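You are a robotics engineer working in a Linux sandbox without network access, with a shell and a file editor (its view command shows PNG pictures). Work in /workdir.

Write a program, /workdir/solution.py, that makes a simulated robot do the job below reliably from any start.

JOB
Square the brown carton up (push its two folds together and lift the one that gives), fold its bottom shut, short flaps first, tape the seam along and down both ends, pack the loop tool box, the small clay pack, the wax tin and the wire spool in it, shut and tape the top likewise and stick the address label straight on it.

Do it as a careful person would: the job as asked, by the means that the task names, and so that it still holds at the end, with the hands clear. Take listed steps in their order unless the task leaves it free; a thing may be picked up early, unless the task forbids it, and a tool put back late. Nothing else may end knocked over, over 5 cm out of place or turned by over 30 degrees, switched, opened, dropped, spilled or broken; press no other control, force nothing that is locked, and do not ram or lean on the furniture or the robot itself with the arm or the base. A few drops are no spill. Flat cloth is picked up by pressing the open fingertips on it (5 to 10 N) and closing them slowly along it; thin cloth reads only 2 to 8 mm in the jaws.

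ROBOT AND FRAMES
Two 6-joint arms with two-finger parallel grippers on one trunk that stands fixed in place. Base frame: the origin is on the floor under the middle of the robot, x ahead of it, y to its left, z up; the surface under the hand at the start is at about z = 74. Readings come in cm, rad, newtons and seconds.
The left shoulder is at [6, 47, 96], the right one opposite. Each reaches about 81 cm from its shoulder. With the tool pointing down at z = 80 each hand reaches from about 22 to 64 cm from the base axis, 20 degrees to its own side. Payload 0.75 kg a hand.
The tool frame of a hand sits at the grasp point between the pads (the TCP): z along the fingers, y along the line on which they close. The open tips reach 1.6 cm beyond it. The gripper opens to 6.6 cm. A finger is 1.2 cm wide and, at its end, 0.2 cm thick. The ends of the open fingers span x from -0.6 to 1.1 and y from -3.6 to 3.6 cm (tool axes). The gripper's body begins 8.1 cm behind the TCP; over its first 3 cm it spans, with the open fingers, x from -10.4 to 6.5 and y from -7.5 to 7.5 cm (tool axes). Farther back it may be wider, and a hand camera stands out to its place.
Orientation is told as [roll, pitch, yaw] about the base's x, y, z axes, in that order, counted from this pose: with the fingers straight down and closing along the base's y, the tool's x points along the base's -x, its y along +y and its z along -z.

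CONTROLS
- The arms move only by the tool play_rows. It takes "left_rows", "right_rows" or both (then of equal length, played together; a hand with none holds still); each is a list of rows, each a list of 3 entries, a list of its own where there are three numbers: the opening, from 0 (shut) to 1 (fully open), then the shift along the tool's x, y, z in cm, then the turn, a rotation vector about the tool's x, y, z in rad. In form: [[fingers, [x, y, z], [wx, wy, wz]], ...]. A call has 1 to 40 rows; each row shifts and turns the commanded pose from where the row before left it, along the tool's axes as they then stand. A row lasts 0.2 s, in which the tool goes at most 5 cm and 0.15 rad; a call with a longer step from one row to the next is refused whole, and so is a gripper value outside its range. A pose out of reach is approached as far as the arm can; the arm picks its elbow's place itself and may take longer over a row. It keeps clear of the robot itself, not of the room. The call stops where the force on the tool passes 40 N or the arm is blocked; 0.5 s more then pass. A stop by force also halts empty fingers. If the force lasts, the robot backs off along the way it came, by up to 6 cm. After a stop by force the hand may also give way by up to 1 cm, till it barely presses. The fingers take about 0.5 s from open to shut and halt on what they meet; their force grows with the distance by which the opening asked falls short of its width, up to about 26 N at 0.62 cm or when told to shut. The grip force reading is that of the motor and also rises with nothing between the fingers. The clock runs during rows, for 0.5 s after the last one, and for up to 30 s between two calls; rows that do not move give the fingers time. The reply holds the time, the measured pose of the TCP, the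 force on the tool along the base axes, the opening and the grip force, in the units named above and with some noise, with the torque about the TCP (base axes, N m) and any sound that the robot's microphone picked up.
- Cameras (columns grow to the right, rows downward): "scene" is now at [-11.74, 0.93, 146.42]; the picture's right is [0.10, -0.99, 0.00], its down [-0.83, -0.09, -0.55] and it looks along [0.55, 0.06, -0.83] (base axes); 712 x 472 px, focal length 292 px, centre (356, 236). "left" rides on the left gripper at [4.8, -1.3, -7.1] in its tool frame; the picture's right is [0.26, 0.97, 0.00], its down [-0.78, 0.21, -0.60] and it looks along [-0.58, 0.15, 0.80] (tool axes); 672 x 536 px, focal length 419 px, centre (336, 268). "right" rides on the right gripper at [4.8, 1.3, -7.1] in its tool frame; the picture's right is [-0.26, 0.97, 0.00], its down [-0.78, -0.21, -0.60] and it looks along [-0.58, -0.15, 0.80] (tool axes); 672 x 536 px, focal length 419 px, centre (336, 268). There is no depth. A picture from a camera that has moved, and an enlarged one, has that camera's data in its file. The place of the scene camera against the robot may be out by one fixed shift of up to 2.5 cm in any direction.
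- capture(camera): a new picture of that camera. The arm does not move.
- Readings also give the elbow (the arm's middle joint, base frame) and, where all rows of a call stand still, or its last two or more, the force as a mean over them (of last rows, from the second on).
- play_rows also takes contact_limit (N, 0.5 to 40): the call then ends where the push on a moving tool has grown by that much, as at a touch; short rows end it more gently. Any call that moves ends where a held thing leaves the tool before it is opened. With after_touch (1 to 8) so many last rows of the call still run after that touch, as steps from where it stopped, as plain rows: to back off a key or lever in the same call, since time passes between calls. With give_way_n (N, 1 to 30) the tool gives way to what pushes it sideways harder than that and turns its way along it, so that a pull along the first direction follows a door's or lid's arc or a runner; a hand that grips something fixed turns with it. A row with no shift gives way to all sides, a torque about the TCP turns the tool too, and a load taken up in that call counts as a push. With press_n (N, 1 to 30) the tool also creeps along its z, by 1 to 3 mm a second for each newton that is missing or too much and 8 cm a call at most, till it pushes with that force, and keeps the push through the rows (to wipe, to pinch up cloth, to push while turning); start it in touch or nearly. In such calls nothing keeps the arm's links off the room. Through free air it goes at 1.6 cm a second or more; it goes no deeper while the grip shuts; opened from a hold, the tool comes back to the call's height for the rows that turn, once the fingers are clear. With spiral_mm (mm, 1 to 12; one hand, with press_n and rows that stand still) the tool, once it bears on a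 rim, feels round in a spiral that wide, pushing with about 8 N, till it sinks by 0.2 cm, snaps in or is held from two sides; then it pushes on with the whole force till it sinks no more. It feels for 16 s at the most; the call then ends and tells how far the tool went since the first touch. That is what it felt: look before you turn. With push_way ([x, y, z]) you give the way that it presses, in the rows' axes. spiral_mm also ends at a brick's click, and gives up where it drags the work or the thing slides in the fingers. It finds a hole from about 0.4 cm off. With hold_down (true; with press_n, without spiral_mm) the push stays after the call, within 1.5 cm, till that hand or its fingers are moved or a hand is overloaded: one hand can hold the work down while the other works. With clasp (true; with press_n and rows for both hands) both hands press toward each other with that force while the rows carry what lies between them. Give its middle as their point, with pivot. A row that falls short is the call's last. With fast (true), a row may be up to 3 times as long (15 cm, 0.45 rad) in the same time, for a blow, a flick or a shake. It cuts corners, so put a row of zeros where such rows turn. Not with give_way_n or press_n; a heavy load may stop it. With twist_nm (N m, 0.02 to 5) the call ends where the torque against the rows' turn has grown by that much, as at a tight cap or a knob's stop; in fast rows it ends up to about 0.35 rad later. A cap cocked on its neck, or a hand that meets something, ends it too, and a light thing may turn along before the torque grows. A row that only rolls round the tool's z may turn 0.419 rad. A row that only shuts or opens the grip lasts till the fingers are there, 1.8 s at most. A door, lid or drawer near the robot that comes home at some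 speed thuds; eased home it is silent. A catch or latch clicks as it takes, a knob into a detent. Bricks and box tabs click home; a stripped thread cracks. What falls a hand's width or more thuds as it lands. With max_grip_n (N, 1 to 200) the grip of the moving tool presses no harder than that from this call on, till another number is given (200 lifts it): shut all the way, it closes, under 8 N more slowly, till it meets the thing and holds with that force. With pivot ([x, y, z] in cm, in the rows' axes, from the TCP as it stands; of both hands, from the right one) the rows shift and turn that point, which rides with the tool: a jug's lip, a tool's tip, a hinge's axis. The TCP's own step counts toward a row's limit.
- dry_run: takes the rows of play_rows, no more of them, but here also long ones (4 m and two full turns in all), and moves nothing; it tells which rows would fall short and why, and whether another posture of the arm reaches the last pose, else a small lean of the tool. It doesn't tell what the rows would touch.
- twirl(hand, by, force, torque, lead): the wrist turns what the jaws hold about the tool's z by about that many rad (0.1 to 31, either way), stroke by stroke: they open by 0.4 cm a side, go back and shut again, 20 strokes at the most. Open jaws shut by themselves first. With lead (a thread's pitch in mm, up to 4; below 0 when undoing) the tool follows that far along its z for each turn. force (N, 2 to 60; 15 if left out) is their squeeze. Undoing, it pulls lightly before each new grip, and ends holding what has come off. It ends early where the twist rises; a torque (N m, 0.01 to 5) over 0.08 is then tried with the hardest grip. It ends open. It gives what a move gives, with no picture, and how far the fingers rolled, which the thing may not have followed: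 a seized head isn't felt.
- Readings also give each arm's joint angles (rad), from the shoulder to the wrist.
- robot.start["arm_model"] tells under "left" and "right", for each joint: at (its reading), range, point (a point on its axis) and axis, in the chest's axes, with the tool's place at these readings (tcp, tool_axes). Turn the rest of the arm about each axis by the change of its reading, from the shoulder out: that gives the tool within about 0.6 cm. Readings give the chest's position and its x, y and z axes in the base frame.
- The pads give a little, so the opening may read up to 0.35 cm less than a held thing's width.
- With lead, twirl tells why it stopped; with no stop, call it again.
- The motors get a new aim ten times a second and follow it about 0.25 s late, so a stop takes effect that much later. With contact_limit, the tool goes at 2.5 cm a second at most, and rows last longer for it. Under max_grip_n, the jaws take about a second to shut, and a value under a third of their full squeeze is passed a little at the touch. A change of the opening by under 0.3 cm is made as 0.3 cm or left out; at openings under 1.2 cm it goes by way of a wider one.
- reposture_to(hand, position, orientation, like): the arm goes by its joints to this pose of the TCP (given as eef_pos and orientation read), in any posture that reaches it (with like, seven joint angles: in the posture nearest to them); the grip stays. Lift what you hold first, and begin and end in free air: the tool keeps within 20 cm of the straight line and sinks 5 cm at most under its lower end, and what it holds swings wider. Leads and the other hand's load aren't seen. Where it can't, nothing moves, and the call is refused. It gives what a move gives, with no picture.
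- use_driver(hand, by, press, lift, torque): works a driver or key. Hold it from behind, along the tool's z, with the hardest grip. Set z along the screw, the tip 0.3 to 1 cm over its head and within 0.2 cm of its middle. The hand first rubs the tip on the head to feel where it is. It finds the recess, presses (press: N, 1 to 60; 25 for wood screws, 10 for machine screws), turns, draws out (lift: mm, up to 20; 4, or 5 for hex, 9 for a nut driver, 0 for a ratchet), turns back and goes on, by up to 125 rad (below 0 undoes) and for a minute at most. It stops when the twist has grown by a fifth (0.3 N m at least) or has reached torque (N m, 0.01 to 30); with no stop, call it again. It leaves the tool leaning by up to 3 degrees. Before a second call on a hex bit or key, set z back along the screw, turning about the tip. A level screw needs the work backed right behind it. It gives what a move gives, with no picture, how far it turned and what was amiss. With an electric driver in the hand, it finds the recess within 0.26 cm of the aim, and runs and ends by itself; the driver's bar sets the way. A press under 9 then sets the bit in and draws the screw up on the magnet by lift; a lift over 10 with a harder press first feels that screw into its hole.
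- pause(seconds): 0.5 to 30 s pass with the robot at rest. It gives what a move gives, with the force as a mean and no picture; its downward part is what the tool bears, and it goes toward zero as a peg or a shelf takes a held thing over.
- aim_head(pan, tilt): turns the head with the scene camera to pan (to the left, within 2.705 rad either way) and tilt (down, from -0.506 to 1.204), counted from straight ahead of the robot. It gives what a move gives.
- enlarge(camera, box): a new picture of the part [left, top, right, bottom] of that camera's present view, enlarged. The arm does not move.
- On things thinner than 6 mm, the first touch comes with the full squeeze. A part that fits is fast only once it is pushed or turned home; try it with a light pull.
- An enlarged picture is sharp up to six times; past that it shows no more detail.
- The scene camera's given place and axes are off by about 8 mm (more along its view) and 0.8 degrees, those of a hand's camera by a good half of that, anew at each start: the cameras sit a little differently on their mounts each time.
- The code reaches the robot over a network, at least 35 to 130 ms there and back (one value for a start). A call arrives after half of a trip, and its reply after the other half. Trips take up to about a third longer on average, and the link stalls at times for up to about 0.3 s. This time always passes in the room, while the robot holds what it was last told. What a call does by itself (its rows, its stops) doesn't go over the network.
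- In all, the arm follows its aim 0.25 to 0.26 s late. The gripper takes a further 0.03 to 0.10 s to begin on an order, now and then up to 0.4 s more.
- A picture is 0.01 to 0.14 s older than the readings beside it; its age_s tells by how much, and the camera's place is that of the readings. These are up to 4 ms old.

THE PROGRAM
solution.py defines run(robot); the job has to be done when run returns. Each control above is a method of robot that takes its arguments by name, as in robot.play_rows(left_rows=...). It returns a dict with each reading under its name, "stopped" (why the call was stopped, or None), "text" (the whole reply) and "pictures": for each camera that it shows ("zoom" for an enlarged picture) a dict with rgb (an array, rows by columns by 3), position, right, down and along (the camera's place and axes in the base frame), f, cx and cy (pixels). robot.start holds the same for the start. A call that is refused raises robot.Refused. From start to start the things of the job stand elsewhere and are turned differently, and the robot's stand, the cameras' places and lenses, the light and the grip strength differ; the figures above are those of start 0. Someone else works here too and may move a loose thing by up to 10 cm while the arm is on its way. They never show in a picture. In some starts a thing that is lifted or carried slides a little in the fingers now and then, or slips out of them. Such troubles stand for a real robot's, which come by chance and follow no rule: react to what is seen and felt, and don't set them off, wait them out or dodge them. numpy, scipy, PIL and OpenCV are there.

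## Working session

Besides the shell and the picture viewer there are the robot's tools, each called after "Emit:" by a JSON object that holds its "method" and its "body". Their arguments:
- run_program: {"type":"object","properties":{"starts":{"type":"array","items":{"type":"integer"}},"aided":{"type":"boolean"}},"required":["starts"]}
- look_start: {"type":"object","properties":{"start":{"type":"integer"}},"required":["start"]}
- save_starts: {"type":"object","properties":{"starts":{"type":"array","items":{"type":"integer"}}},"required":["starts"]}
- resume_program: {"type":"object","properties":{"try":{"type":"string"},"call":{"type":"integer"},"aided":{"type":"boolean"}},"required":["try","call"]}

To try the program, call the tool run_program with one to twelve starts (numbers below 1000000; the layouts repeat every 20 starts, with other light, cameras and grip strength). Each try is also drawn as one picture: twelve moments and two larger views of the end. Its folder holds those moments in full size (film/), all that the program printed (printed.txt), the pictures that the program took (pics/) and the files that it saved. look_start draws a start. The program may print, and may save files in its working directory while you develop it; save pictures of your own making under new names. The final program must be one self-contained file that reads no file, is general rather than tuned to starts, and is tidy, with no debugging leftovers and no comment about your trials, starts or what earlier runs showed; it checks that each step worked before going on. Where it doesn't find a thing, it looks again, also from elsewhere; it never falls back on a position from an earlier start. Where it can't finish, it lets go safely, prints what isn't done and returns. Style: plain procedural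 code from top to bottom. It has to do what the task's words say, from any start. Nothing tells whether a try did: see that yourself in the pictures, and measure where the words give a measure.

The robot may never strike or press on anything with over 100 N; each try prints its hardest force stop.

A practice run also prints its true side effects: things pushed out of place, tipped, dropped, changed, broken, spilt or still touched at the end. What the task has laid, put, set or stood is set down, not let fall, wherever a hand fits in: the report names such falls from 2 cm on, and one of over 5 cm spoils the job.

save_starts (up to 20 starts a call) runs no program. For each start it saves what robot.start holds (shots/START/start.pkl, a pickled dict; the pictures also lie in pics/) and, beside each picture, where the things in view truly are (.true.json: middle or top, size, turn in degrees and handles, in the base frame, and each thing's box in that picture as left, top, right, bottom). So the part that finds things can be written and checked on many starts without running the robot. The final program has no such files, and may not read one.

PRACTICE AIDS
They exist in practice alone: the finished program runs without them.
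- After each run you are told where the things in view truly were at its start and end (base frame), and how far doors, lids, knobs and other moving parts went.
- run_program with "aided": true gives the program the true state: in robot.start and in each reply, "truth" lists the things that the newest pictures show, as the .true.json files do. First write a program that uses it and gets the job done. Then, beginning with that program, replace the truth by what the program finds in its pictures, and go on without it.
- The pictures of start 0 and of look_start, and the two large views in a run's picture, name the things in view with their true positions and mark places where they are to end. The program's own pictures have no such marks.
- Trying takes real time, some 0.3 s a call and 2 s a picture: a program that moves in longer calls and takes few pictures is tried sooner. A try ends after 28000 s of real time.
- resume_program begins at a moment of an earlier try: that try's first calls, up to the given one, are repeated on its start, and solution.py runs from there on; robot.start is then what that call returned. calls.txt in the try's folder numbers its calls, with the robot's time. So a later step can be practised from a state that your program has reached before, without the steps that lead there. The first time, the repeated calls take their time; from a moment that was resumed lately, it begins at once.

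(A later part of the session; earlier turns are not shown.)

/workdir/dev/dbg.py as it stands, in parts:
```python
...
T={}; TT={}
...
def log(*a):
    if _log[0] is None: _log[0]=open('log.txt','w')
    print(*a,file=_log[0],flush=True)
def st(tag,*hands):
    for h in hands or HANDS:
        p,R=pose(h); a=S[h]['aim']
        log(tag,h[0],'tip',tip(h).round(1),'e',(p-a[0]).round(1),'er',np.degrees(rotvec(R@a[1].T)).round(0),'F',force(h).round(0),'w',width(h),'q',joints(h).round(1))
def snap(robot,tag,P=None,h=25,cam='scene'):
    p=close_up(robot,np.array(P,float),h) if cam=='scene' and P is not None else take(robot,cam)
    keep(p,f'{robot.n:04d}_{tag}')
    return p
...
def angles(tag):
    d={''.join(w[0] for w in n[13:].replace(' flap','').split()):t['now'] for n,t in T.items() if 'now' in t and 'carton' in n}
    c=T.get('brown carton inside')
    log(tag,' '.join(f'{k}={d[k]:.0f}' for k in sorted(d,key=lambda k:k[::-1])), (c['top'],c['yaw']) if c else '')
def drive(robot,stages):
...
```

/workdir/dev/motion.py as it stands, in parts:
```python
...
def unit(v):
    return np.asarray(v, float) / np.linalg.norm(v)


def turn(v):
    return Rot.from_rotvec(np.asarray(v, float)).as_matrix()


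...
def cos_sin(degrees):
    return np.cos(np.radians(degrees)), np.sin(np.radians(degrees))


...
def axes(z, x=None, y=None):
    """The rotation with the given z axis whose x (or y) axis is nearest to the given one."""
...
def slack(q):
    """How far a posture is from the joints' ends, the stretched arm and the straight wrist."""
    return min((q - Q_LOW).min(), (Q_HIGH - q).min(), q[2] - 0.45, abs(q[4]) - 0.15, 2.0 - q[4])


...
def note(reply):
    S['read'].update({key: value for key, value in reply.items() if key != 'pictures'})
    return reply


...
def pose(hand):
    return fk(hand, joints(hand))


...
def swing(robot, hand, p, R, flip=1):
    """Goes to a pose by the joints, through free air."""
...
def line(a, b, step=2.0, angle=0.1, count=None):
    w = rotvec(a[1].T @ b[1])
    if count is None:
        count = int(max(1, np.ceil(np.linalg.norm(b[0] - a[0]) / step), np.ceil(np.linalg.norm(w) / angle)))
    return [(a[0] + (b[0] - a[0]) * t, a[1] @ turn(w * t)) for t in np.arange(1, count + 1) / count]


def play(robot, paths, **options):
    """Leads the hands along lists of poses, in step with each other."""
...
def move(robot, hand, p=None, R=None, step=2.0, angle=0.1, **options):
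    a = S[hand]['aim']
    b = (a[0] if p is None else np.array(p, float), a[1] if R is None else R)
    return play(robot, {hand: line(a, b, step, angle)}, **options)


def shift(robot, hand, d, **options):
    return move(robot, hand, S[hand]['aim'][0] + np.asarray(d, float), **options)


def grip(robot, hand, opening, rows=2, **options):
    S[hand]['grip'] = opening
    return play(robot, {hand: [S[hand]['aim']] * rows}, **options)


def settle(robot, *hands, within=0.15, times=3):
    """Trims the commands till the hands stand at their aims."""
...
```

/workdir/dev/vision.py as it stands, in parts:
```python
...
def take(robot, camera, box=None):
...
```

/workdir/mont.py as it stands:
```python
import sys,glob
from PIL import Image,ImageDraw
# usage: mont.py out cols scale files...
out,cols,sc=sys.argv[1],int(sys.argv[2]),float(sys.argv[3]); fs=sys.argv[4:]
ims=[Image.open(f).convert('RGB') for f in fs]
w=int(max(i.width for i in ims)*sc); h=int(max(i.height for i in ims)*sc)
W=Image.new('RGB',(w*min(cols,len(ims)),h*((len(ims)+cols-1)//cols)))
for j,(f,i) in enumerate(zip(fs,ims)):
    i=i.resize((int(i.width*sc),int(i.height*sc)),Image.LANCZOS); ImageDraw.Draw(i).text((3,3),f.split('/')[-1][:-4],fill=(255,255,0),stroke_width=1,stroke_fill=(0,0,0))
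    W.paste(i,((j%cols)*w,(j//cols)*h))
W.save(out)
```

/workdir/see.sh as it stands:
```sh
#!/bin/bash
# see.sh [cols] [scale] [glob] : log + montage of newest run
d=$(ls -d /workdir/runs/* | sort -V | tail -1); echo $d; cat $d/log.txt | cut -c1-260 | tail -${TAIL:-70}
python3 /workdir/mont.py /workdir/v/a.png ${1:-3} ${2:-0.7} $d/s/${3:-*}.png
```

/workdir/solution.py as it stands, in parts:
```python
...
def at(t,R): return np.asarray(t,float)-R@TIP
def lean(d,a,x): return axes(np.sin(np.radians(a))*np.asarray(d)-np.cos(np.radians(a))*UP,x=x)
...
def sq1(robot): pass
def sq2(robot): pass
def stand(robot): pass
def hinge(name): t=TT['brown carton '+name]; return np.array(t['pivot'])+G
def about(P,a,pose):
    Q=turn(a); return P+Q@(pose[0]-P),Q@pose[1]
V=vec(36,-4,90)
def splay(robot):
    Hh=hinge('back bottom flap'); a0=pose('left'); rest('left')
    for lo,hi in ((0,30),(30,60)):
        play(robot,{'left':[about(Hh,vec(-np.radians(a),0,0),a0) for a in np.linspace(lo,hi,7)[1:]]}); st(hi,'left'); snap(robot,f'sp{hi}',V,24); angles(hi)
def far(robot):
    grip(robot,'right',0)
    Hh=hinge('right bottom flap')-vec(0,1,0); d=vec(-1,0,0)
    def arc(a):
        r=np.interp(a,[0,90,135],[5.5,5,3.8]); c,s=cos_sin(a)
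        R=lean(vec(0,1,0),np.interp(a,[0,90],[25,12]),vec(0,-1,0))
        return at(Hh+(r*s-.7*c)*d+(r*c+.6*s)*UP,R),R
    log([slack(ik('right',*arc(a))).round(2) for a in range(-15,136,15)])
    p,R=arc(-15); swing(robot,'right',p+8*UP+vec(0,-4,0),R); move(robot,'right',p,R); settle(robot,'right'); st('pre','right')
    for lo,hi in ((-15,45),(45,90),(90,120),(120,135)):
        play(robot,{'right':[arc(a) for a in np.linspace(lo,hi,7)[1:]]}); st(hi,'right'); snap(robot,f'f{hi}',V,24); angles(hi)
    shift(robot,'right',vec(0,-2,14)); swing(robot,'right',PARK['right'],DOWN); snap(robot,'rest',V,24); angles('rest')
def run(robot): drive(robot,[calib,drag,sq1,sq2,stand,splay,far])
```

View /workdir/v/a.png

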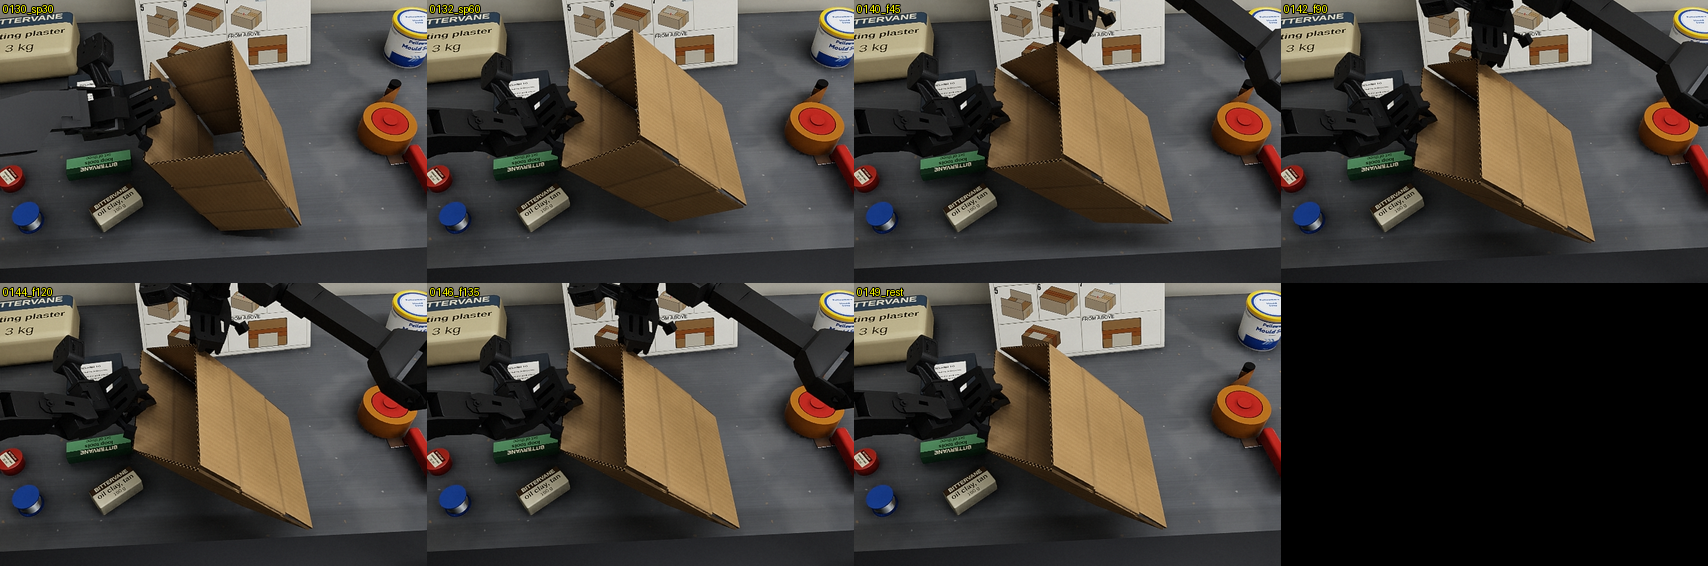

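```bash
cd /workdir
python3 - <<'EOF'
s=open('/workdir/solution.py').read()
s=s[:s.index('def stand')]+'''def hinge(name): t=TT['brown carton '+name]; return np.array(t['pivot'])+G
def about(P,a,pose):
    Q=turn(a); return P+Q@(pose[0]-P),Q@pose[1]
V=vec(36,-8,90)
def stand(robot):
    t=T['brown carton back bottom flap']; e=S['e']; n=S['n']
    B=turn(-e*np.radians(15))
    P=np.array(t['pivot'])+G-B@n*5.6
    R=B@axes(rz(-35)@n,y=UP)
    grip(robot,'left',.9)
    swing(robot,'left',P-7*R[:,2]+8*UP,R); move(robot,'left',P-7*R[:,2])
    move(robot,'left',P,step=1); settle(robot,'left'); grip(robot,'left',0,4)
    yaw=-90-np.degrees(np.arctan2(e[1],e[0]))
    def path(s):
        Q=rz(yaw*s)@turn(-e*np.radians(75)*s); return P+(vec(43,-9,99)-P)*s+9*np.sin(np.pi*s**.7)*UP,Q@R
    play(robot,{'left':[path(s) for s in np.linspace(0,1,25)[1:]]})
    shift(robot,'left',-1.9*UP,step=.5); st('down','left')
    grip(robot,'left',.5,3); shift(robot,'left',-8*S['left']['aim'][1][:,2]); move(robot,'left',vec(38,14,108))
    snap(robot,'down',V,24); angles('down')
def short(robot):
    Hs={'left':hinge('left bottom flap'),'right':hinge('right bottom flap')}; log(Hs)
    d0=unit((Hs['right']-Hs['left'])*[1,1,0])
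    def arc(h,a,off=0):
        d=d0*(1 if h=='left' else -1); r=np.interp(a,[0,90,135],[5.8,5.2,4]); c,s=cos_sin(a)
        R=lean(d,np.interp(a,[0,90],[40,30]),d if h=='left' else d)
        return at(Hs[h]+(r*s-(.7+off)*c)*d+(r*c+(.6+off)*s)*UP,R),R
    for h in HANDS:
        log([slack(ik(h,*arc(h,a))).round(2) for a in range(-15,136,15)],ik(h,*arc(h,0)))
        S[h]['grip']=.7; p,R=arc(h,-15); swing(robot,h,p+5*UP-4*R[:,2],R); move(robot,h,p,R)
    settle(robot,*HANDS); st('pre')
    def go(lo,hi):
        play(robot,{h:[arc(h,a) for a in np.linspace(lo,hi,int(abs(hi-lo)/6)+2)[1:]] for h in HANDS}); st(hi); snap(robot,f'f{hi}',V,22); angles(hi)
    for lo,hi in ((-15,20),(20,45),(45,0),(0,90),(90,30),(30,110),(110,50),(50,135),(135,60)): go(lo,hi)
    for h in HANDS: shift(robot,h,-12*S[h]['aim'][1][:,2])
    note(robot.pause(seconds=10)); snap(robot,'rest',V,22); angles('rest')
def run(robot): drive(robot,[calib,drag,sq1,sq2,stand,short])
'''
open('/workdir/solution.py','w').write(s)
EOF
echo "025_start6 sq2" > resume.txt
```

```text
(no output)
```

Emit:
{"method": "resume_program", "body": {"try": "025_start6", "call": 112, "aided": true}}

```text
start 6: the program ran to its end; ended at 222 s after 38 calls; force stops 0; side effects: none; picture: runs/029_start6/film.png
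truly, at the start (base frame, cm): brown carton middle [43.0, -10.7, 74.2], turned -80.0 degrees; loop tool box middle [42.2, 18.3, 75.2], turned 100.0 degrees; brown carton inside top [38.9, -11.4, 81.8], turned -80.0 degrees; small clay pack middle [31.9, 14.1, 75.6], turned -54.0 degrees; wax tin middle [39.5, 36.2, 75.3], turned -137.0 degrees; wire spool middle [30.4, 30.6, 75.7], turned 36.0 degrees; address label middle [55.0, 20.1, 81.5], turned -83.0 degrees; brown carton left bottom flap middle [34.3, -8.7, 74.8], turned to 0.0 degrees (shut 90.0, open 0.0); lid middle [41.0, 47.5, 84.6], turned -90.0 degrees; brown carton front bottom flap middle [34.5, -12.2, 74.2], turned to 0.0 degrees (shut 90.0, open 0.0); brown carton left wall middle [42.4, -7.2, 74.8], turned to 2.0 degrees (shut 90.0, open 0.0); brown carton left top flap middle [50.5, -5.8, 74.8], turned to 0.0 degrees (shut 90.0, open 0.0); brown carton front top flap middle [51.5, -9.2, 74.2], turned to 0.0 degrees (shut 90.0, open 0.0); shellac tub middle [41.0, 47.5, 79.4], turned -90.0 degrees; brown carton back bottom flap middle [37.1, -27.0, 75.1], turned to 0.0 degrees (shut 90.0, open 0.0); brown carton back wall middle [45.6, -25.5, 75.1], turned to 178.0 degrees (shut 90.0, open 0.0)
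truly, at the end (base frame, cm): brown carton middle [27.0, -14.2, 86.4], turned -31.0 degrees; loop tool box middle [42.2, 18.3, 75.2], turned 100.0 degrees; brown carton inside top [30.9, -7.6, 90.6], turned -31.0 degrees; small clay pack middle [31.9, 14.3, 75.6], turned -54.0 degrees; wax tin middle [39.5, 36.2, 75.3], turned -137.0 degrees; wire spool middle [30.4, 30.6, 75.7], turned 36.0 degrees; address label middle [55.0, 20.1, 81.5], turned -83.0 degrees; brown carton right bottom flap middle [43.2, -16.0, 94.6], turned to 0.5 degrees (shut 90.0, open 0.0); brown carton front bottom flap middle [27.0, -14.2, 95.0], turned to -0.7 degrees (shut 90.0, open 0.0); brown carton back bottom flap middle [40.2, -6.4, 95.0], turned to 0.6 degrees (shut 90.0, open 0.0); brown carton left bottom flap middle [24.1, -4.6, 94.6], turned to 1.3 degrees (shut 90.0, open 0.0); brown carton right wall middle [43.2, -16.0, 86.4], turned to 60.4 degrees (shut 90.0, open 0.0); brown carton back wall middle [40.2, -6.4, 86.4], turned to 119.6 degrees (shut 90.0, open 0.0); brown carton left wall middle [24.1, -4.5, 86.4], turned to 60.4 degrees (shut 90.0, open 0.0); brown carton right top flap middle [43.2, -16.1, 78.2], turned to -0.4 degrees (shut 90.0, open 0.0); brown carton front top flap middle [27.0, -14.2, 77.8], turned to -0.6 degrees (shut 90.0, open 0.0)
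truly, parts that move: brown carton left bottom flap turns from 90 (shut) to 0 (open) degrees: 0 at the start, 0 to 2.8 on the way, 1.3 at the end; brown carton front bottom flap turns from 90 (shut) to 0 (open) degrees: 0 at the start, -3.2 to 1.1 on the way, -0.7 at the end; brown carton left wall turns from 90 (shut) to 0 (open) degrees: 2 at the start, 2 to 74.9 on the way, 60.4 at the end; brown carton left top flap turns from 90 (shut) to 0 (open) degrees: 0 at the start, 0 to 0 on the way, 0 at the end; brown carton front top flap turns from 90 (shut) to 0 (open) degrees: 0 at the start, -4.2 to 1.4 on the way, -0.6 at the end; brown carton back bottom flap turns from 90 (shut) to 0 (open) degrees: 0 at the start, -8.9 to 0.6 on the way, 0.6 at the end; brown carton back wall turns from 90 (shut) to 0 (open) degrees: 178 at the start, 105.1 to 178 on the way, 119.6 at the end; brown carton back top flap turns from 90 (shut) to 0 (open) degrees: 0 at the start, 0 to 1.8 on the way, 0.7 at the end
```

```bash
cd /workdir && ./see.sh 4 0.6
```

```text
/workdir/runs/029_start6
down l tip [43.1 -9.6 96.5] e [0.1 0.1 0.8] er [-0. -0. -0.] F [ 0. -0. -2.] w 0.24 q [ 0.9  1.1  0.2  0.4  1.4 -0.7]
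down bb=-1 fb=1 lb=0 rb=0 ft=1 lt=0 bw=107 lw=73 ([35.8, -4.8, 90.6], -91.0)
== done stand call 123 t 170.5
{'left': array([36.8,  4.5, 90.8]), 'right': array([ 36.1, -17.8,  90.8])}
[np.float64(0.71), np.float64(0.71), np.float64(0.72), np.float64(0.73), np.float64(0.74), np.float64(0.74), np.float64(0.74), np.float64(0.72), np.float64(0.71), np.float64(0.68), np.float64(0.65)] [0.73 0.27 1.66 0.71 0.86 1.89]
[np.float64(0.79), np.float64(0.77), np.float64(0.75), np.float64(0.73), np.float64(0.71), np.float64(0.69), np.float64(0.67), np.float64(0.65), np.float64(0.62), np.float64(0.6), np.float64(0.58)] [ 0.45 -0.    2.02  0.79  0.92  1.62]
pre l tip [36.8  6.7 96.2] e [-0.1 -0.  -0.1] er [-0.  0. -0.] F [0. 1. 1.] w 4.64 q [0.7 0.2 1.7 0.7 0.9 1.8]
pre r tip [ 36.1 -19.9  96.2] e [ 0.   0.1 -0. ] er [-0. -0. -0.] F [ 0. -1.  2.] w 4.61 q [ 0.4 -0.   2.1  0.8  0.9  1.6]
20 l tip [36.9  3.4 96.3] e [ 0.1  0.2 -0. ] er [-0.  0. -0.] F [-4.  6. -1.] w 4.64 q [0.8 0.3 1.6 0.6 0.9 2. ]
20 r tip [ 36.2 -16.4  96.2] e [ 0.   0.1 -0.2] er [ 0. -0. -0.] F [-4. -4. -0.] w 4.61 q [0.5 0.  2.  0.7 0.9 1.7]
20 bb=-1 fb=1 lb=3 rb=3 lt=0 rt=0 bw=124 lw=56 rw=56 ([35.2, -2.6, 90.6], -59.0)
45 l tip [36.7  1.1 95.1] e [ 0.  0. -0.] er [ 0. -0. -0.] F [-4.  5. -2.] w 4.64 q [0.8 0.4 1.5 0.5 0.9 2.1]
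45 r tip [ 36.2 -14.4  94.8] e [-0.   0.  -0.3] er [0. 0. 0.] F [-4. -4. -0.] w 4.61 q [0.6 0.1 1.9 0.7 0.9 1.8]
45 bb=-1 fb=-0 lb=3 rb=3 lt=0 rt=0 bw=140 lw=40 rw=40 ([32.2, -1.2, 90.6], -38.0)
0 l tip [36.9  5.2 96.4] e [ 0.1  0.  -0.2] er [0. 0. 0.] F [ 4. -5. -0.] w 4.64 q [0.7 0.3 1.7 0.7 0.9 1.9]
0 r tip [ 36.  -18.2  96.2] e [-0.   0.3 -0.4] er [-0.  0.  0.] F [ 5.  3. -1.] w 4.61 q [0.5 0.  2.  0.8 0.9 1.6]
0 bb=-1 fb=-0 lb=1 rb=1 ft=1 rt=0 bw=121 lw=59 rw=59 ([33.2, -5.3, 90.6], -37.0)
90 l tip [36.9 -0.5 91.4] e [ 0.2  0.2 -0. ] er [ 0. -0.  0.] F [-3.  7.  0.] w 4.64 q [0.9 0.5 1.4 0.4 0.9 2.2]
90 r tip [ 37.  -12.3  93.2] e [0.7 0.2 1.8] er [ 2. -2. -0.] F [-4. -8. 15.] w 4.61 q [0.7 0.2 1.9 0.6 0.8 1.9]
90 bb=0 fb=-3 lb=1 rb=2 bt=2 ft=-4 bw=144 lw=36 rw=36 ([30.1, -2.2, 90.6], -16.0)
30 l tip [36.7  2.3 95.7] e [-0.  -0.  -0.2] er [-0.  0. -0.] F [ 5. -6. -0.] w 4.64 q [0.8 0.3 1.5 0.6 0.9 2. ]
30 r tip [ 36.2 -15.2  95.4] e [-0.   0.4 -0.5] er [-0.  0.  0.] F [ 4.  4. -2.] w 4.61 q [0.6 0.1 1.9 0.7 0.9 1.8]
30 bb=0 fb=-2 lb=1 rb=-1 ft=-1 rt=0 bw=125 lw=55 rw=55 ([31.1, -4.4, 91.1], -25.0)
110 l tip [36.9 -0.5 90.9] e [ 0.2 -0.3  1.1] er [-2.  0.  1.] F [ 2. -1. 16.] w 4.67 q [0.9 0.5 1.4 0.5 0.8 2.2]
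110 r tip [ 37.  -12.7  91.3] e [0.7 0.5 1.5] er [ 2. -2. -1.] F [ 5. -0. 21.] w 4.62 q [0.6 0.2 1.9 0.6 0.7 1.9]
110 bb=1 fb=-1 lb=1 rb=1 bt=1 ft=-1 bw=142 lw=38 rw=38 ([30.1, -2.5, 90.6], -16.0)
50 l tip [36.6  0.8 94.4] e [-0.   0.1 -0.3] er [ 0.  0. -0.] F [ 6. -7.  1.] w 4.64 q [0.8 0.4 1.5 0.5 0.9 2.1]
50 r tip [ 36.2 -13.9  94.1] e [-0.   0.2 -0.7] er [-0.  0. -0.] F [ 5.  4. -1.] w 4.61 q [0.6 0.1 1.9 0.7 0.8 1.8]
50 bb=1 fb=-1 lb=1 rb=0 ft=-1 rt=-0 bw=132 lw=48 rw=48 ([30.1, -3.6, 90.9], -19.0)
135 l tip [36.6  1.2 88.2] e [-0.1 -0.  -0.2] er [ 0.  0. -0.] F [ 4. -6. -1.] w 4.64 q [0.8 0.5 1.5 0.5 0.8 2.1]
135 r tip [ 37.4 -13.3  91.3] e [1.1 1.1 2.8] er [ 3. -3. -1.] F [ 7.  5. 28.] w 4.64 q [0.6 0.2 1.9 0.7 0.7 1.8]
135 bb=1 fb=-1 lb=1 rb=1 bt=1 ft=-4 bw=128 lw=52 rw=52 ([29.7, -3.8, 90.8], -11.0)
60 l tip [36.5  0.4 93.7] e [-0.1  0.2 -0.4] er [ 1.  0. -0.] F [ 6. -6.  0.] w 4.64 q [0.8 0.4 1.4 0.5 0.9 2.1]
60 r tip [ 36.3 -13.3  93.6] e [ 0.1  0.2 -0.4] er [-0.  0. -1.] F [ 7.  3. -1.] w 4.64 q [0.6 0.1 1.9 0.6 0.8 1.9]
60 bb=1 fb=-1 lb=1 rb=1 bt=1 ft=-1 bw=134 lw=46 rw=46 ([29.4, -3.5, 91.0], -15.0)
rest bb=1 fb=-1 lb=1 rb=0 ft=-1 rt=-0 bw=120 lw=60 rw=60 ([30.9, -7.6, 90.6], -31.0)
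== done short call 150 t 222.3
```

View /workdir/v/a.png

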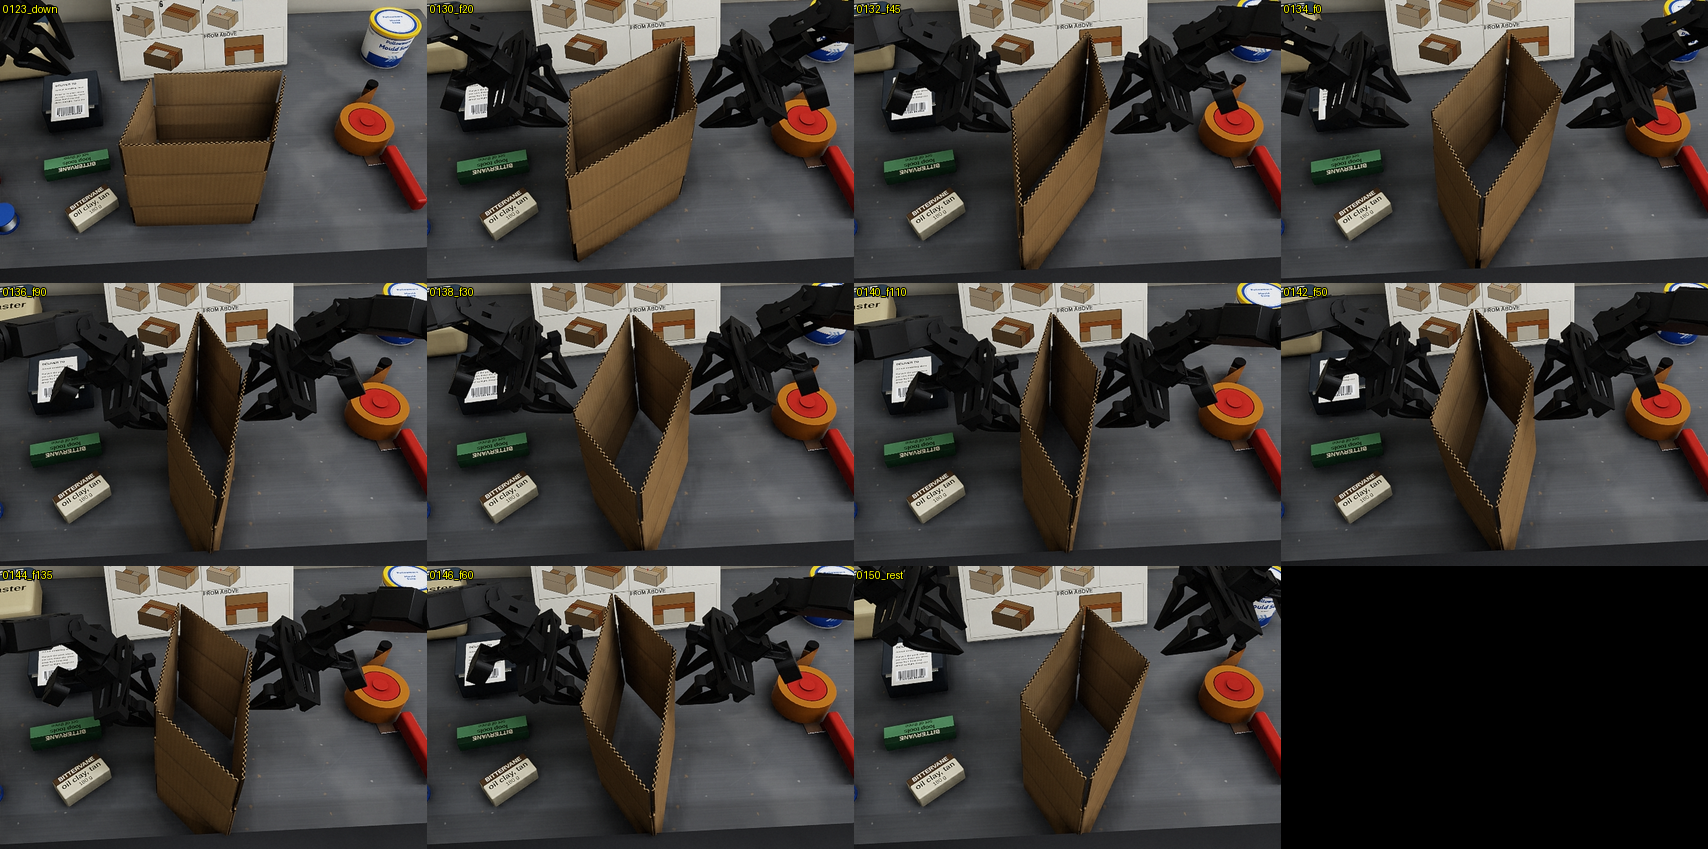

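```bash
cd /workdir && cat runs/024_start6/log.txt | cut -c1-200; sed -n '/def sq2/,$p' runs/024_start6/solution.py; cat runs/023_start6/log.txt | cut -c1-200;  cat runs/022_start6/log.txt | tail -12 | cut -c1-200; tail -25 runs/024_start6/calls.txt | cut -c1-100
```

```text
tilt bb=0 lb=0 rb=0 bt=0 ft=1 lt=0 rt=0 bw=77 lw=103 rw=103 
 l tip [35.6  6.7 74.5] e [0.3 0.6 0.3] er [-0.  0.  1.] F [-2. 10.  3.] w 4.96 q [0.8 0.6 2.  1.6 0.4 1. ]
 r tip [ 39.3 -14.7  88.6] e [ 0.8 -0.8  1.6] er [-0. -1.  0.] F [ -6. -14.  17.] w 5.05 q [ 0.9  0.6  1.2 -0.3  1.6 -0.8]
off bb=0 lb=0 rb=0 bt=0 ft=1 lt=0 rt=0 bw=76 lw=104 rw=104 
 r tip [ 39.  -14.   88.5] e [ 0.5 -0.1  1.6] er [ 0. -2.  0.] F [ 1. -1. 13.] w 4.96 q [ 0.9  0.6  1.2 -0.3  1.5 -0.8]
125 bb=0 fb=1 rb=0 bt=0 ft=1 lt=0 rt=0 bw=54 lw=126 rw=126 
 r tip [37.8 -9.1 85.9] e [ 0.1 -0.4  0.2] er [-1. -0. -0.] F [-5. -8.  1.] w 5.0 q [ 1.   0.8  1.1 -0.2  1.5 -0.7]
145 bb=0 fb=1 rb=0 bt=0 ft=1 rt=0 bw=45 lw=135 rw=135 ([31.2, -2.0, 82.0], -82.0)
 r tip [37.3 -5.4 82.4] e [ 0.2 -0.4  0.2] er [-1. -1. -0.] F [ -5. -11.   1.] w 5.0 q [ 1.   0.9  0.9 -0.2  1.5 -0.7]
160 bb=0 fb=1 rb=0 bt=0 ft=1 lt=1 rt=0 bw=53 lw=127 rw=127 
 r tip [37.  -3.6 79. ] e [ 0.3 -0.4  0.3] er [-1. -0. -1.] F [ -6. -11.   2.] w 5.0 q [ 1.   1.   0.8 -0.2  1.5 -0.7]
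130 bb=0 lb=0 rb=0 bt=0 ft=1 lt=1 rt=0 bw=82 lw=98 rw=98 
 r tip [37.8 -8.1 84.7] e [ 0.3 -0.2 -0.4] er [-1. -0. -0.] F [ 7. 10. -0.] w 5.0 q [ 1.   0.8  1.  -0.2  1.5 -0.7]
110 bb=0 lb=0 rb=0 bt=0 ft=1 lt=1 rt=0 bw=96 lw=84 rw=84 
 r tip [ 38.3 -12.7  87.5] e [ 0.1 -0.2 -0.3] er [-1. -0. -0.] F [ 6.  8. -1.] w 5.0 q [ 0.9  0.7  1.2 -0.3  1.6 -0.8]
95 bb=0 lb=0 rb=0 bt=0 ft=1 lt=1 rt=0 bw=96 lw=84 rw=84 
 r tip [ 38.9 -16.4  88.5] e [ 0.1 -0.1 -0.2] er [-1. -0.  0.] F [ 6.  7. -1.] w 5.0 q [ 0.9  0.6  1.3 -0.3  1.5 -0.8]
80 bb=0 lb=0 rb=0 bt=0 ft=1 lt=1 rt=0 bw=96 lw=84 rw=84 
 r tip [ 39.4 -20.2  88.3] e [ 0.  -0.1 -0.2] er [-1. -0.  0.] F [6. 6. 0.] w 5.0 q [ 0.8  0.5  1.4 -0.3  1.5 -0.8]
65 bb=0 lb=0 rb=0 bt=0 lt=1 rt=0 bw=96 lw=84 rw=84 
 r tip [ 39.9 -23.9  87. ] e [-0.1 -0.1 -0.3] er [-1.  0.  0.] F [ 5.  6. -1.] w 5.0 q [ 0.8  0.5  1.6 -0.3  1.4 -0.8]
50 bb=0 lb=0 rb=0 bt=0 lt=1 rt=0 bw=96 lw=84 rw=84 
 r tip [ 40.4 -27.3  85. ] e [-0.2 -0.2 -0.2] er [-1.  0.  0.] F [ 6.  4. -2.] w 5.0 q [ 0.7  0.4  1.7 -0.4  1.3 -0.9]
== done sq2 call 126 t 155.5
def sq2(robot):
    C,e,H,L=S['C'],S['e'],S['H'],S['L']
    def arc(a,t,d=0,dz=0):
        R=lean(-e,t,e); c,s=cos_sin(a); return H+(15*c-d)*e+(15*s+.6+dz)*UP-R@vec(-.4,0,.3),R
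    play(robot,{'right':line(S['right']['aim'],arc(103,-22,0,-1.3),step=.5,angle=.06)}); snap(robot,'t',C+5*UP,25); angles('tilt'); st('')
    move(robot,'left',S['left']['aim'][0]-5*e+7*UP); shift(robot,'left',-8*e+12*UP); snap(robot,'t',C+5*UP,25); angles('off'); st('','right')
    for a0,a1 in ((103,125),(125,145),(145,160)):
        play(robot,{'right':[arc(a,np.interp(a,[103,130],[-22,-15]),0,np.interp(a,[103,130],[-1.3,0])) for a in np.linspace(a0,a1,7)[1:]]}); snap(robot,'o',C+5*UP,25); angles(a1); st('','right')
    for a0,a1 in ((160,130),(130,110),(110,95),(95,80),(80,65),(65,50)):
        play(robot,{'right':[arc(a,np.interp(a,[103,130],[-22,-15]),-.3,0) for a in np.linspace(a0,a1,7)[1:]]}); snap(robot,'b',C+5*UP,25); angles(a1); st('','right')
def run(robot): drive(robot,[calib,drag,sq1,sq2])
85 bb=0 fb=0 lb=0 rb=0 bt=0 lt=0 rt=0 bw=95 lw=85 rw=85 
 l tip [35.5  6.6 74.5] e [0.2 0.6 0.3] er [-0.  0.  0.] F [-1.  5.  2.] w 5.0 q [0.8 0.6 2.  1.6 0.4 1. ]
 r tip [ 39.6 -18.6  88.3] e [ 0.5 -0.3  0.3] er [-0. -1. -0.] F [7. 3. 6.] w 4.98 q [ 0.7  0.3  1.7  0.1  1.1 -1.1]
70 bb=0 fb=0 lb=0 rb=0 bt=0 lt=0 rt=0 bw=110 lw=70 rw=70 
 l tip [35.4  6.5 74.5] e [0.1 0.5 0.2] er [-0. -0.  0.] F [-1.  3.  2.] w 5.02 q [0.8 0.6 2.  1.6 0.4 1. ]
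 r tip [ 40.  -22.5  87.3] e [ 0.2 -0.4  0.2] er [-0. -0. -1.] F [7. 2. 2.] w 5.02 q [ 0.6  0.3  1.8  0.1  1.1 -1.1]
55 bb=0 fb=0 lb=0 rb=0 bt=0 lt=0 rt=0 bw=126 lw=54 rw=54 
 l tip [35.4  6.4 74.5] e [0.1 0.4 0.3] er [-0. -0.  0.] F [-1.  4.  1.] w 5.0 q [0.8 0.6 1.9 1.6 0.4 1. ]
 r tip [ 40.3 -26.   85.3] e [ 0.  -0.5 -0. ] er [-0. -0. -0.] F [ 6.  2. -0.] w 5.02 q [ 0.5  0.3  1.8  0.1  1.  -1.2]
45 bb=0 lb=0 rb=0 bt=0 lt=0 rt=0 bw=136 lw=44 rw=44 ([32.0, -6.1, 82.0], -82.0)
 l tip [35.3  6.4 74.5] e [0.  0.3 0.3] er [-0. -0. -0.] F [-0.  2.  0.] w 5.0 q [0.8 0.6 1.9 1.6 0.4 1. ]
 r tip [ 40.4 -27.9  83.6] e [-0.2 -0.3 -0. ] er [-0. -0. -0.] F [1. 0. 3.] w 5.02 q [ 0.5  0.3  1.9  0.1  0.9 -1.3]
35 bb=0 lb=0 rb=0 bt=0 lt=0 rt=0 bw=146 lw=34 rw=34 ([32.0, -6.1, 82.0], -82.0)
 l tip [35.3  6.4 74.5] e [0.  0.3 0.3] er [-0. -0. -0.] F [-1.  1.  1.] w 5.0 q [0.8 0.6 1.9 1.6 0.4 1. ]
 r tip [ 40.6 -29.5  81.5] e [-0.2 -0.3 -0.1] er [-0.  0.  0.] F [0. 0. 3.] w 5.02 q [ 0.4  0.3  1.9  0.1  0.9 -1.3]
25 lb=0 rb=0 bt=0 lt=0 rt=0 bw=150 lw=30 rw=30 ([32.0, -6.2, 82.0], -82.0)
 l tip [35.3  6.4 74.5] e [0.  0.3 0.3] er [-0. -0. -0.] F [-0.  1. -1.] w 5.0 q [0.8 0.6 1.9 1.6 0.4 1. ]
 r tip [ 41.  -30.7  79.3] e [-0.1 -0.2  0. ] er [-0.  0. -0.] F [1. 1. 2.] w 5.0 q [ 0.4  0.4  2.   0.1  0.8 -1.4]
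15 fb=0 lb=0 rb=0 lt=0 rt=0 bw=150 lw=30 rw=30 ([32.0, -6.2, 82.1], -82.0)
 l tip [35.3  6.3 74.5] e [0.  0.3 0.3] er [-0. -0. -0.] F [-0.  1. -1.] w 5.0 q [0.8 0.6 1.9 1.6 0.4 1. ]
 r tip [ 41.1 -31.6  76.8] e [-0.1 -0.2 -0.1] er [-0.  0.  0.] F [1. 0. 3.] w 5.0 q [ 0.4  0.4  2.   0.1  0.7 -1.4]
== done sq2 call 125 t 153.1
80 bb=0 lb=0 rb=0 bt=0 lt=0 rt=0 bw=98 lw=82 rw=82 ([32.4, -6.1, 82.2], -82.0)
90 l tip [35.5  6.6 74.4] e [0.2 0.5 0.2] er [-0. -0.  0.] F [-0.  5.  3.] w 5.0 q [0.8 0.6 2.  1.6 0.4 1. ]
90 r tip [ 39.4 -16.5  88.4] e [ 0.6 -0.2  0.9] er [ 0. -1. -0.] F [-1. -6.  8.] w 4.96 q [ 0.7  0.4  1.6  0.   1.1 -1. ]
90 bb=0 lb=0 rb=0 bt=0 lt=0 rt=0 bw=86 lw=94 rw=94 ([32.4, -6.1, 82.2], -82.0)
100 l tip [35.5  6.7 74.4] e [0.2 0.6 0.2] er [-0.  0.  1.] F [-2.  8.  3.] w 5.0 q [0.8 0.6 2.  1.6 0.4 1. ]
100 r tip [ 39.2 -14.5  88.3] e [ 0.8 -0.8  1. ] er [-0. -1. -0.] F [ -7. -13.  12.] w 5.0 q [ 0.8  0.4  1.5  0.   1.1 -1. ]
100 bb=0 lb=0 rb=0 bt=0 lt=0 rt=0 bw=78 lw=102 rw=102 ([32.4, -6.2, 82.2], -82.0)
== done sq1 call 103 t 131.3
rel bb=0 lb=0 rb=0 bt=0 lt=0 rt=0 bw=85 lw=95 rw=95 ([32.4, -6.2, 82.1], -82.0)
rel bb=0 lb=0 rb=0 bt=0 lt=0 rt=0 bw=98 lw=82 rw=82 ([32.4, -6.1, 82.1], -82.0)
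rel bb=0 lb=0 rb=0 bt=0 ft=1 lt=0 bw=115 lw=65 rw=65 ([32.4, -6.1, 82.1], -81.0)
== done sq2 call 112 t 139.8
102 131.3 s play_rows
103 131.4 s enlarge
104 133.7 s play_rows
105 133.8 s enlarge
106 135.5 s play_rows
107 137.7 s play_rows
108 137.8 s enlarge
109 139.7 s play_rows
110 139.8 s enlarge
111 141.6 s play_rows
112 141.8 s enlarge
113 143.6 s play_rows
114 143.7 s enlarge
115 145.6 s play_rows
116 145.7 s enlarge
117 147.6 s play_rows
118 147.7 s enlarge
119 149.6 s play_rows
120 149.7 s enlarge
121 151.5 s play_rows
122 151.7 s enlarge
123 153.5 s play_rows
124 153.6 s enlarge
125 155.5 s play_rows
126 155.6 s enlarge
```

```bash
cd /workdir && cp solution.py dev/exp_stand.py && python3 - <<'EOF'
s=open('/workdir/solution.py').read()
s=s.replace('def sq2(robot): pass','''def sq2(robot):
    C,e,H,L=S['C'],S['e'],S['H'],S['L']
    def arc(a,t=-22,d=0,dz=0):
        R=lean(-e,t,e); c,s=cos_sin(a); return H+(15*c-d)*e+(15*s+.6+dz)*UP-R@vec(-.4,0,.3),R
    play(robot,{'right':line(S['right']['aim'],arc(103,-22,0,-1.0),step=.5,angle=.06)})
    move(robot,'left',S['left']['aim'][0]-5*e+7*UP); shift(robot,'left',-8*e+14*UP)
    a0=103
    for top,wait in ((125,0),(125,5),(125,20),(133,0),(133,20)):
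        play(robot,{'right':[arc(a,-22,0,np.interp(a,[103,135],[-1.0,-.6])) for a in np.linspace(a0,top,9)[1:]]})
        if wait: note(robot.pause(seconds=wait))
        take(robot,'scene'); angles(f'top {top} {wait}')
        play(robot,{'right':[arc(a,-22,-.3,0) for a in np.linspace(top,60,14)[1:]]}); take(robot,'scene'); angles('rest'); a0=60
    snap(robot,'b',C+5*UP,25)
''').replace('[calib,drag,sq1,sq2,stand,short]','[calib,drag,sq1,sq2]')
open('/workdir/solution.py','w').write(s)
EOF
echo "022_start6 sq1" > resume.txt
```

```text
(no output)
```

Emit:
{"method": "resume_program", "body": {"try": "022_start6", "call": 103, "aided": true}}

```text
start 6: the program ran to its end; ended at 213 s after 27 calls; force stops 0; side effects: none; picture: runs/030_start6/film.png
truly, at the start (base frame, cm): brown carton middle [43.0, -10.7, 74.2], turned -80.0 degrees; loop tool box middle [42.2, 18.3, 75.2], turned 100.0 degrees; brown carton inside top [38.9, -11.4, 81.8], turned -80.0 degrees; small clay pack middle [31.9, 14.1, 75.6], turned -54.0 degrees; wax tin middle [39.5, 36.2, 75.3], turned -137.0 degrees; wire spool middle [30.4, 30.6, 75.7], turned 36.0 degrees; address label middle [55.0, 20.1, 81.5], turned -83.0 degrees; brown carton left bottom flap middle [34.3, -8.7, 74.8], turned to 0.0 degrees (shut 90.0, open 0.0); lid middle [41.0, 47.5, 84.6], turned -90.0 degrees; brown carton front bottom flap middle [34.5, -12.2, 74.2], turned to 0.0 degrees (shut 90.0, open 0.0); brown carton left wall middle [42.4, -7.2, 74.8], turned to 2.0 degrees (shut 90.0, open 0.0); brown carton left top flap middle [50.5, -5.8, 74.8], turned to 0.0 degrees (shut 90.0, open 0.0); brown carton front top flap middle [51.5, -9.2, 74.2], turned to 0.0 degrees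 (shut 90.0, open 0.0); shellac tub middle [41.0, 47.5, 79.4], turned -90.0 degrees; brown carton back bottom flap middle [37.1, -27.0, 75.1], turned to 0.0 degrees (shut 90.0, open 0.0); brown carton back wall middle [45.6, -25.5, 75.1], turned to 178.0 degrees (shut 90.0, open 0.0)
truly, at the end (base frame, cm): brown carton middle [35.3, 5.2, 74.2], turned -82.0 degrees; loop tool box middle [41.9, 24.6, 75.2], turned 97.0 degrees; small clay pack middle [30.7, 21.8, 75.6], turned -47.0 degrees; wax tin middle [39.5, 36.2, 75.3], turned -137.0 degrees; wire spool middle [30.4, 30.6, 75.7], turned 36.0 degrees; address label middle [55.0, 20.1, 81.5], turned -83.0 degrees; brown carton left wall middle [34.2, 13.7, 81.5], turned to 69.9 degrees (shut 90.0, open 0.0); brown carton right wall middle [37.2, -8.4, 81.4], turned to 69.9 degrees (shut 90.0, open 0.0); brown carton left bottom flap middle [26.0, 12.6, 81.5], turned to 0.1 degrees (shut 90.0, open 0.0); brown carton left top flap middle [42.3, 14.8, 81.5], turned to 0.7 degrees (shut 90.0, open 0.0); brown carton right bottom flap middle [29.0, -9.5, 81.3], turned to -0.0 degrees (shut 90.0, open 0.0); brown carton right top flap middle [45.4, -7.3, 81.3], turned to 0.3 degrees (shut 90.0, open 0.0); brown carton back wall middle [36.0, 0.1, 88.6], turned to 110.1 degrees (shut 90.0, open 0.0); red tape gun middle [43.4, -43.3, 76.9], turned 5.0 degrees; brown carton back bottom flap middle [27.5, -1.1, 88.6], turned to 0.0 degrees (shut 90.0, open 0.0); brown carton back top flap middle [44.6, 1.3, 88.6], turned to 0.0 degrees (shut 90.0, open 0.0)
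truly, parts that move: brown carton left bottom flap turns from 90 (shut) to 0 (open) degrees: 0 at the start, 0 to 0.1 on the way, 0.1 at the end; brown carton front bottom flap turns from 90 (shut) to 0 (open) degrees: 0 at the start, 0 to 1 on the way, 0.9 at the end; brown carton left wall turns from 90 (shut) to 0 (open) degrees: 2 at the start, 2 to 129.7 on the way, 69.9 at the end; brown carton left top flap turns from 90 (shut) to 0 (open) degrees: 0 at the start, 0 to 0.7 on the way, 0.7 at the end; brown carton front top flap turns from 90 (shut) to 0 (open) degrees: 0 at the start, 0 to 0.6 on the way, 0.5 at the end; brown carton back bottom flap turns from 90 (shut) to 0 (open) degrees: 0 at the start, 0 to 0 on the way, 0 at the end; brown carton back wall turns from 90 (shut) to 0 (open) degrees: 178 at the start, 50.3 to 178 on the way, 110.1 at the end; brown carton right wall turns from 90 (shut) to 0 (open) degrees: 101.8 at the start, 61 to 129.7 on the way, 69.9 at the end
```

```bash
cd /workdir && ./see.sh 4 0.6
```

```text
/workdir/runs/030_start6
top 125 0 bb=0 fb=1 rb=0 bt=0 ft=1 lt=0 rt=0 bw=50 lw=130 rw=130 
rest bb=0 fb=1 rb=0 bt=0 ft=1 rt=0 bw=119 lw=61 rw=61 
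top 125 5 bb=0 fb=1 rb=0 bt=0 ft=1 lt=0 rt=0 bw=68 lw=112 rw=112 
rest bb=0 lb=0 rb=0 bt=0 lt=0 rt=0 bw=110 lw=70 rw=70 
top 125 20 bb=0 fb=1 rb=0 bt=0 ft=0 lt=0 rt=0 bw=67 lw=113 rw=113 
rest bb=0 lb=0 rb=0 bt=0 lt=0 rt=0 bw=110 lw=70 rw=70 
top 133 0 bb=0 fb=1 lb=0 rb=0 bt=0 ft=0 rt=0 bw=66 lw=114 rw=114 
rest bb=0 lb=0 rb=0 bt=0 lt=0 rt=0 bw=110 lw=70 rw=70 
top 133 20 bb=0 fb=1 lb=0 rb=-0 bt=0 lt=1 rt=0 bw=75 lw=105 rw=105 
rest bb=0 lb=0 rb=-0 bt=0 lt=1 rt=0 bw=110 lw=70 rw=70 
== done sq2 call 130 t 213.2
```

```bash
cd /workdir
cp dev/exp_stand.py solution.py && python3 - <<'EOF'
s=open('/workdir/solution.py').read()
s=s.replace('def hinge(','''def sq3(robot):
    e,n=S['e'],S['n']
    H=np.array(T['brown carton']['centre'])+G+11*e; a0=T['brown carton left wall']['now']
    R=lean(-e,8,e)
    def arc(a,dz):
        c,s=cos_sin(a); return at(H+(15*c-3)*e+(15*s+.45+dz)*UP,R),R
    S['right']['grip']=.75
    swing(robot,'right',*arc(a0,6)); move(robot,'right',*arc(a0,1)); settle(robot,'right'); move(robot,'right',*arc(a0,-.3),step=.3); st('on','right'); take(robot,'scene'); angles('on')
    for lo,hi in ((a0,90),(90,110),(110,130),(130,147),(147,120),(120,92)):
        play(robot,{'right':[arc(a,np.interp(a,[100,130],[-.3,0]) if hi>lo else .1) for a in np.linspace(lo,hi,7)[1:]]}); st(hi,'right'); take(robot,'scene'); angles(hi)
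    shift(robot,'right',6*UP); swing(robot,'right',PARK['right'],DOWN); snap(robot,'rest',H-11*e+5*UP,25); angles('rest')
def hinge(''',1).replace('[calib,drag,sq1,sq2,stand,short]','[calib,drag,sq1,sq2,sq3,stand,short]')
open('/workdir/solution.py','w').write(s)
EOF
echo "025_start6 sq2" > resume.txt
```

```text
(no output)
```

Emit:
{"method": "resume_program", "body": {"try": "025_start6", "call": 112, "aided": true}}

```text
start 6: the program ran to its end; ended at 247 s after 62 calls; force stops 0; side effects: none; picture: runs/031_start6/film.png
truly, at the start (base frame, cm): brown carton middle [43.0, -10.7, 74.2], turned -80.0 degrees; loop tool box middle [42.2, 18.3, 75.2], turned 100.0 degrees; brown carton inside top [38.9, -11.4, 81.8], turned -80.0 degrees; small clay pack middle [31.9, 14.1, 75.6], turned -54.0 degrees; wax tin middle [39.5, 36.2, 75.3], turned -137.0 degrees; wire spool middle [30.4, 30.6, 75.7], turned 36.0 degrees; address label middle [55.0, 20.1, 81.5], turned -83.0 degrees; brown carton left bottom flap middle [34.3, -8.7, 74.8], turned to 0.0 degrees (shut 90.0, open 0.0); lid middle [41.0, 47.5, 84.6], turned -90.0 degrees; brown carton front bottom flap middle [34.5, -12.2, 74.2], turned to 0.0 degrees (shut 90.0, open 0.0); brown carton left wall middle [42.4, -7.2, 74.8], turned to 2.0 degrees (shut 90.0, open 0.0); brown carton left top flap middle [50.5, -5.8, 74.8], turned to 0.0 degrees (shut 90.0, open 0.0); brown carton front top flap middle [51.5, -9.2, 74.2], turned to 0.0 degrees (shut 90.0, open 0.0); shellac tub middle [41.0, 47.5, 79.4], turned -90.0 degrees; brown carton back bottom flap middle [37.1, -27.0, 75.1], turned to 0.0 degrees (shut 90.0, open 0.0); brown carton back wall middle [45.6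, -25.5, 75.1], turned to 178.0 degrees (shut 90.0, open 0.0)
truly, at the end (base frame, cm): brown carton middle [28.3, -19.2, 86.4], turned -34.0 degrees; loop tool box middle [42.2, 18.4, 75.2], turned 100.0 degrees; brown carton inside top [32.6, -12.8, 90.6], turned -34.0 degrees; small clay pack middle [32.0, 16.1, 75.6], turned -51.0 degrees; wax tin middle [39.5, 36.2, 75.3], turned -137.0 degrees; wire spool middle [30.4, 30.6, 75.7], turned 36.0 degrees; address label middle [55.0, 20.1, 81.5], turned -83.0 degrees; brown carton front bottom flap middle [28.3, -19.3, 95.0], turned to -1.4 degrees (shut 90.0, open 0.0); brown carton right bottom flap middle [44.2, -21.7, 94.6], turned to 0.8 degrees (shut 90.0, open 0.0); brown carton back bottom flap middle [41.7, -11.7, 95.0], turned to -0.6 degrees (shut 90.0, open 0.0); brown carton left bottom flap middle [25.8, -9.3, 94.6], turned to 1.4 degrees (shut 90.0, open 0.0); brown carton right wall middle [44.3, -21.7, 86.4], turned to 62.1 degrees (shut 90.0, open 0.0); brown carton back wall middle [41.7, -11.7, 86.4], turned to 117.9 degrees (shut 90.0, open 0.0); brown carton left wall middle [25.7, -9.2, 86.4], turned to 62.1 degrees (shut 90.0, open 0.0); brown carton front top flap middle [28.3, -19.2, 77.8], turned to 0.1 degrees (shut 90.0, open 0.0); brown carton right top flap middle [44.3, -21.8, 78.2], turned to -0.5 degrees (shut 90.0, open 0.0)
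truly, parts that move: brown carton left bottom flap turns from 90 (shut) to 0 (open) degrees: 0 at the start, 0 to 5.8 on the way, 1.4 at the end; brown carton front bottom flap turns from 90 (shut) to 0 (open) degrees: 0 at the start, -2.6 to 1.1 on the way, -1.4 at the end; brown carton left wall turns from 90 (shut) to 0 (open) degrees: 2 at the start, 2 to 135 on the way, 62.1 at the end; brown carton left top flap turns from 90 (shut) to 0 (open) degrees: 0 at the start, 0 to 0.4 on the way, 0.4 at the end; brown carton front top flap turns from 90 (shut) to 0 (open) degrees: 0 at the start, -2.6 to 1.4 on the way, 0.1 at the end; brown carton back bottom flap turns from 90 (shut) to 0 (open) degrees: 0 at the start, -10.3 to 0 on the way, -0.6 at the end; brown carton back wall turns from 90 (shut) to 0 (open) degrees: 178 at the start, 45 to 178 on the way, 117.9 at the end; brown carton back top flap turns from 90 (shut) to 0 (open) degrees: 0 at the start, -0.6 to 2.5 on the way, 2.5 at the end
```

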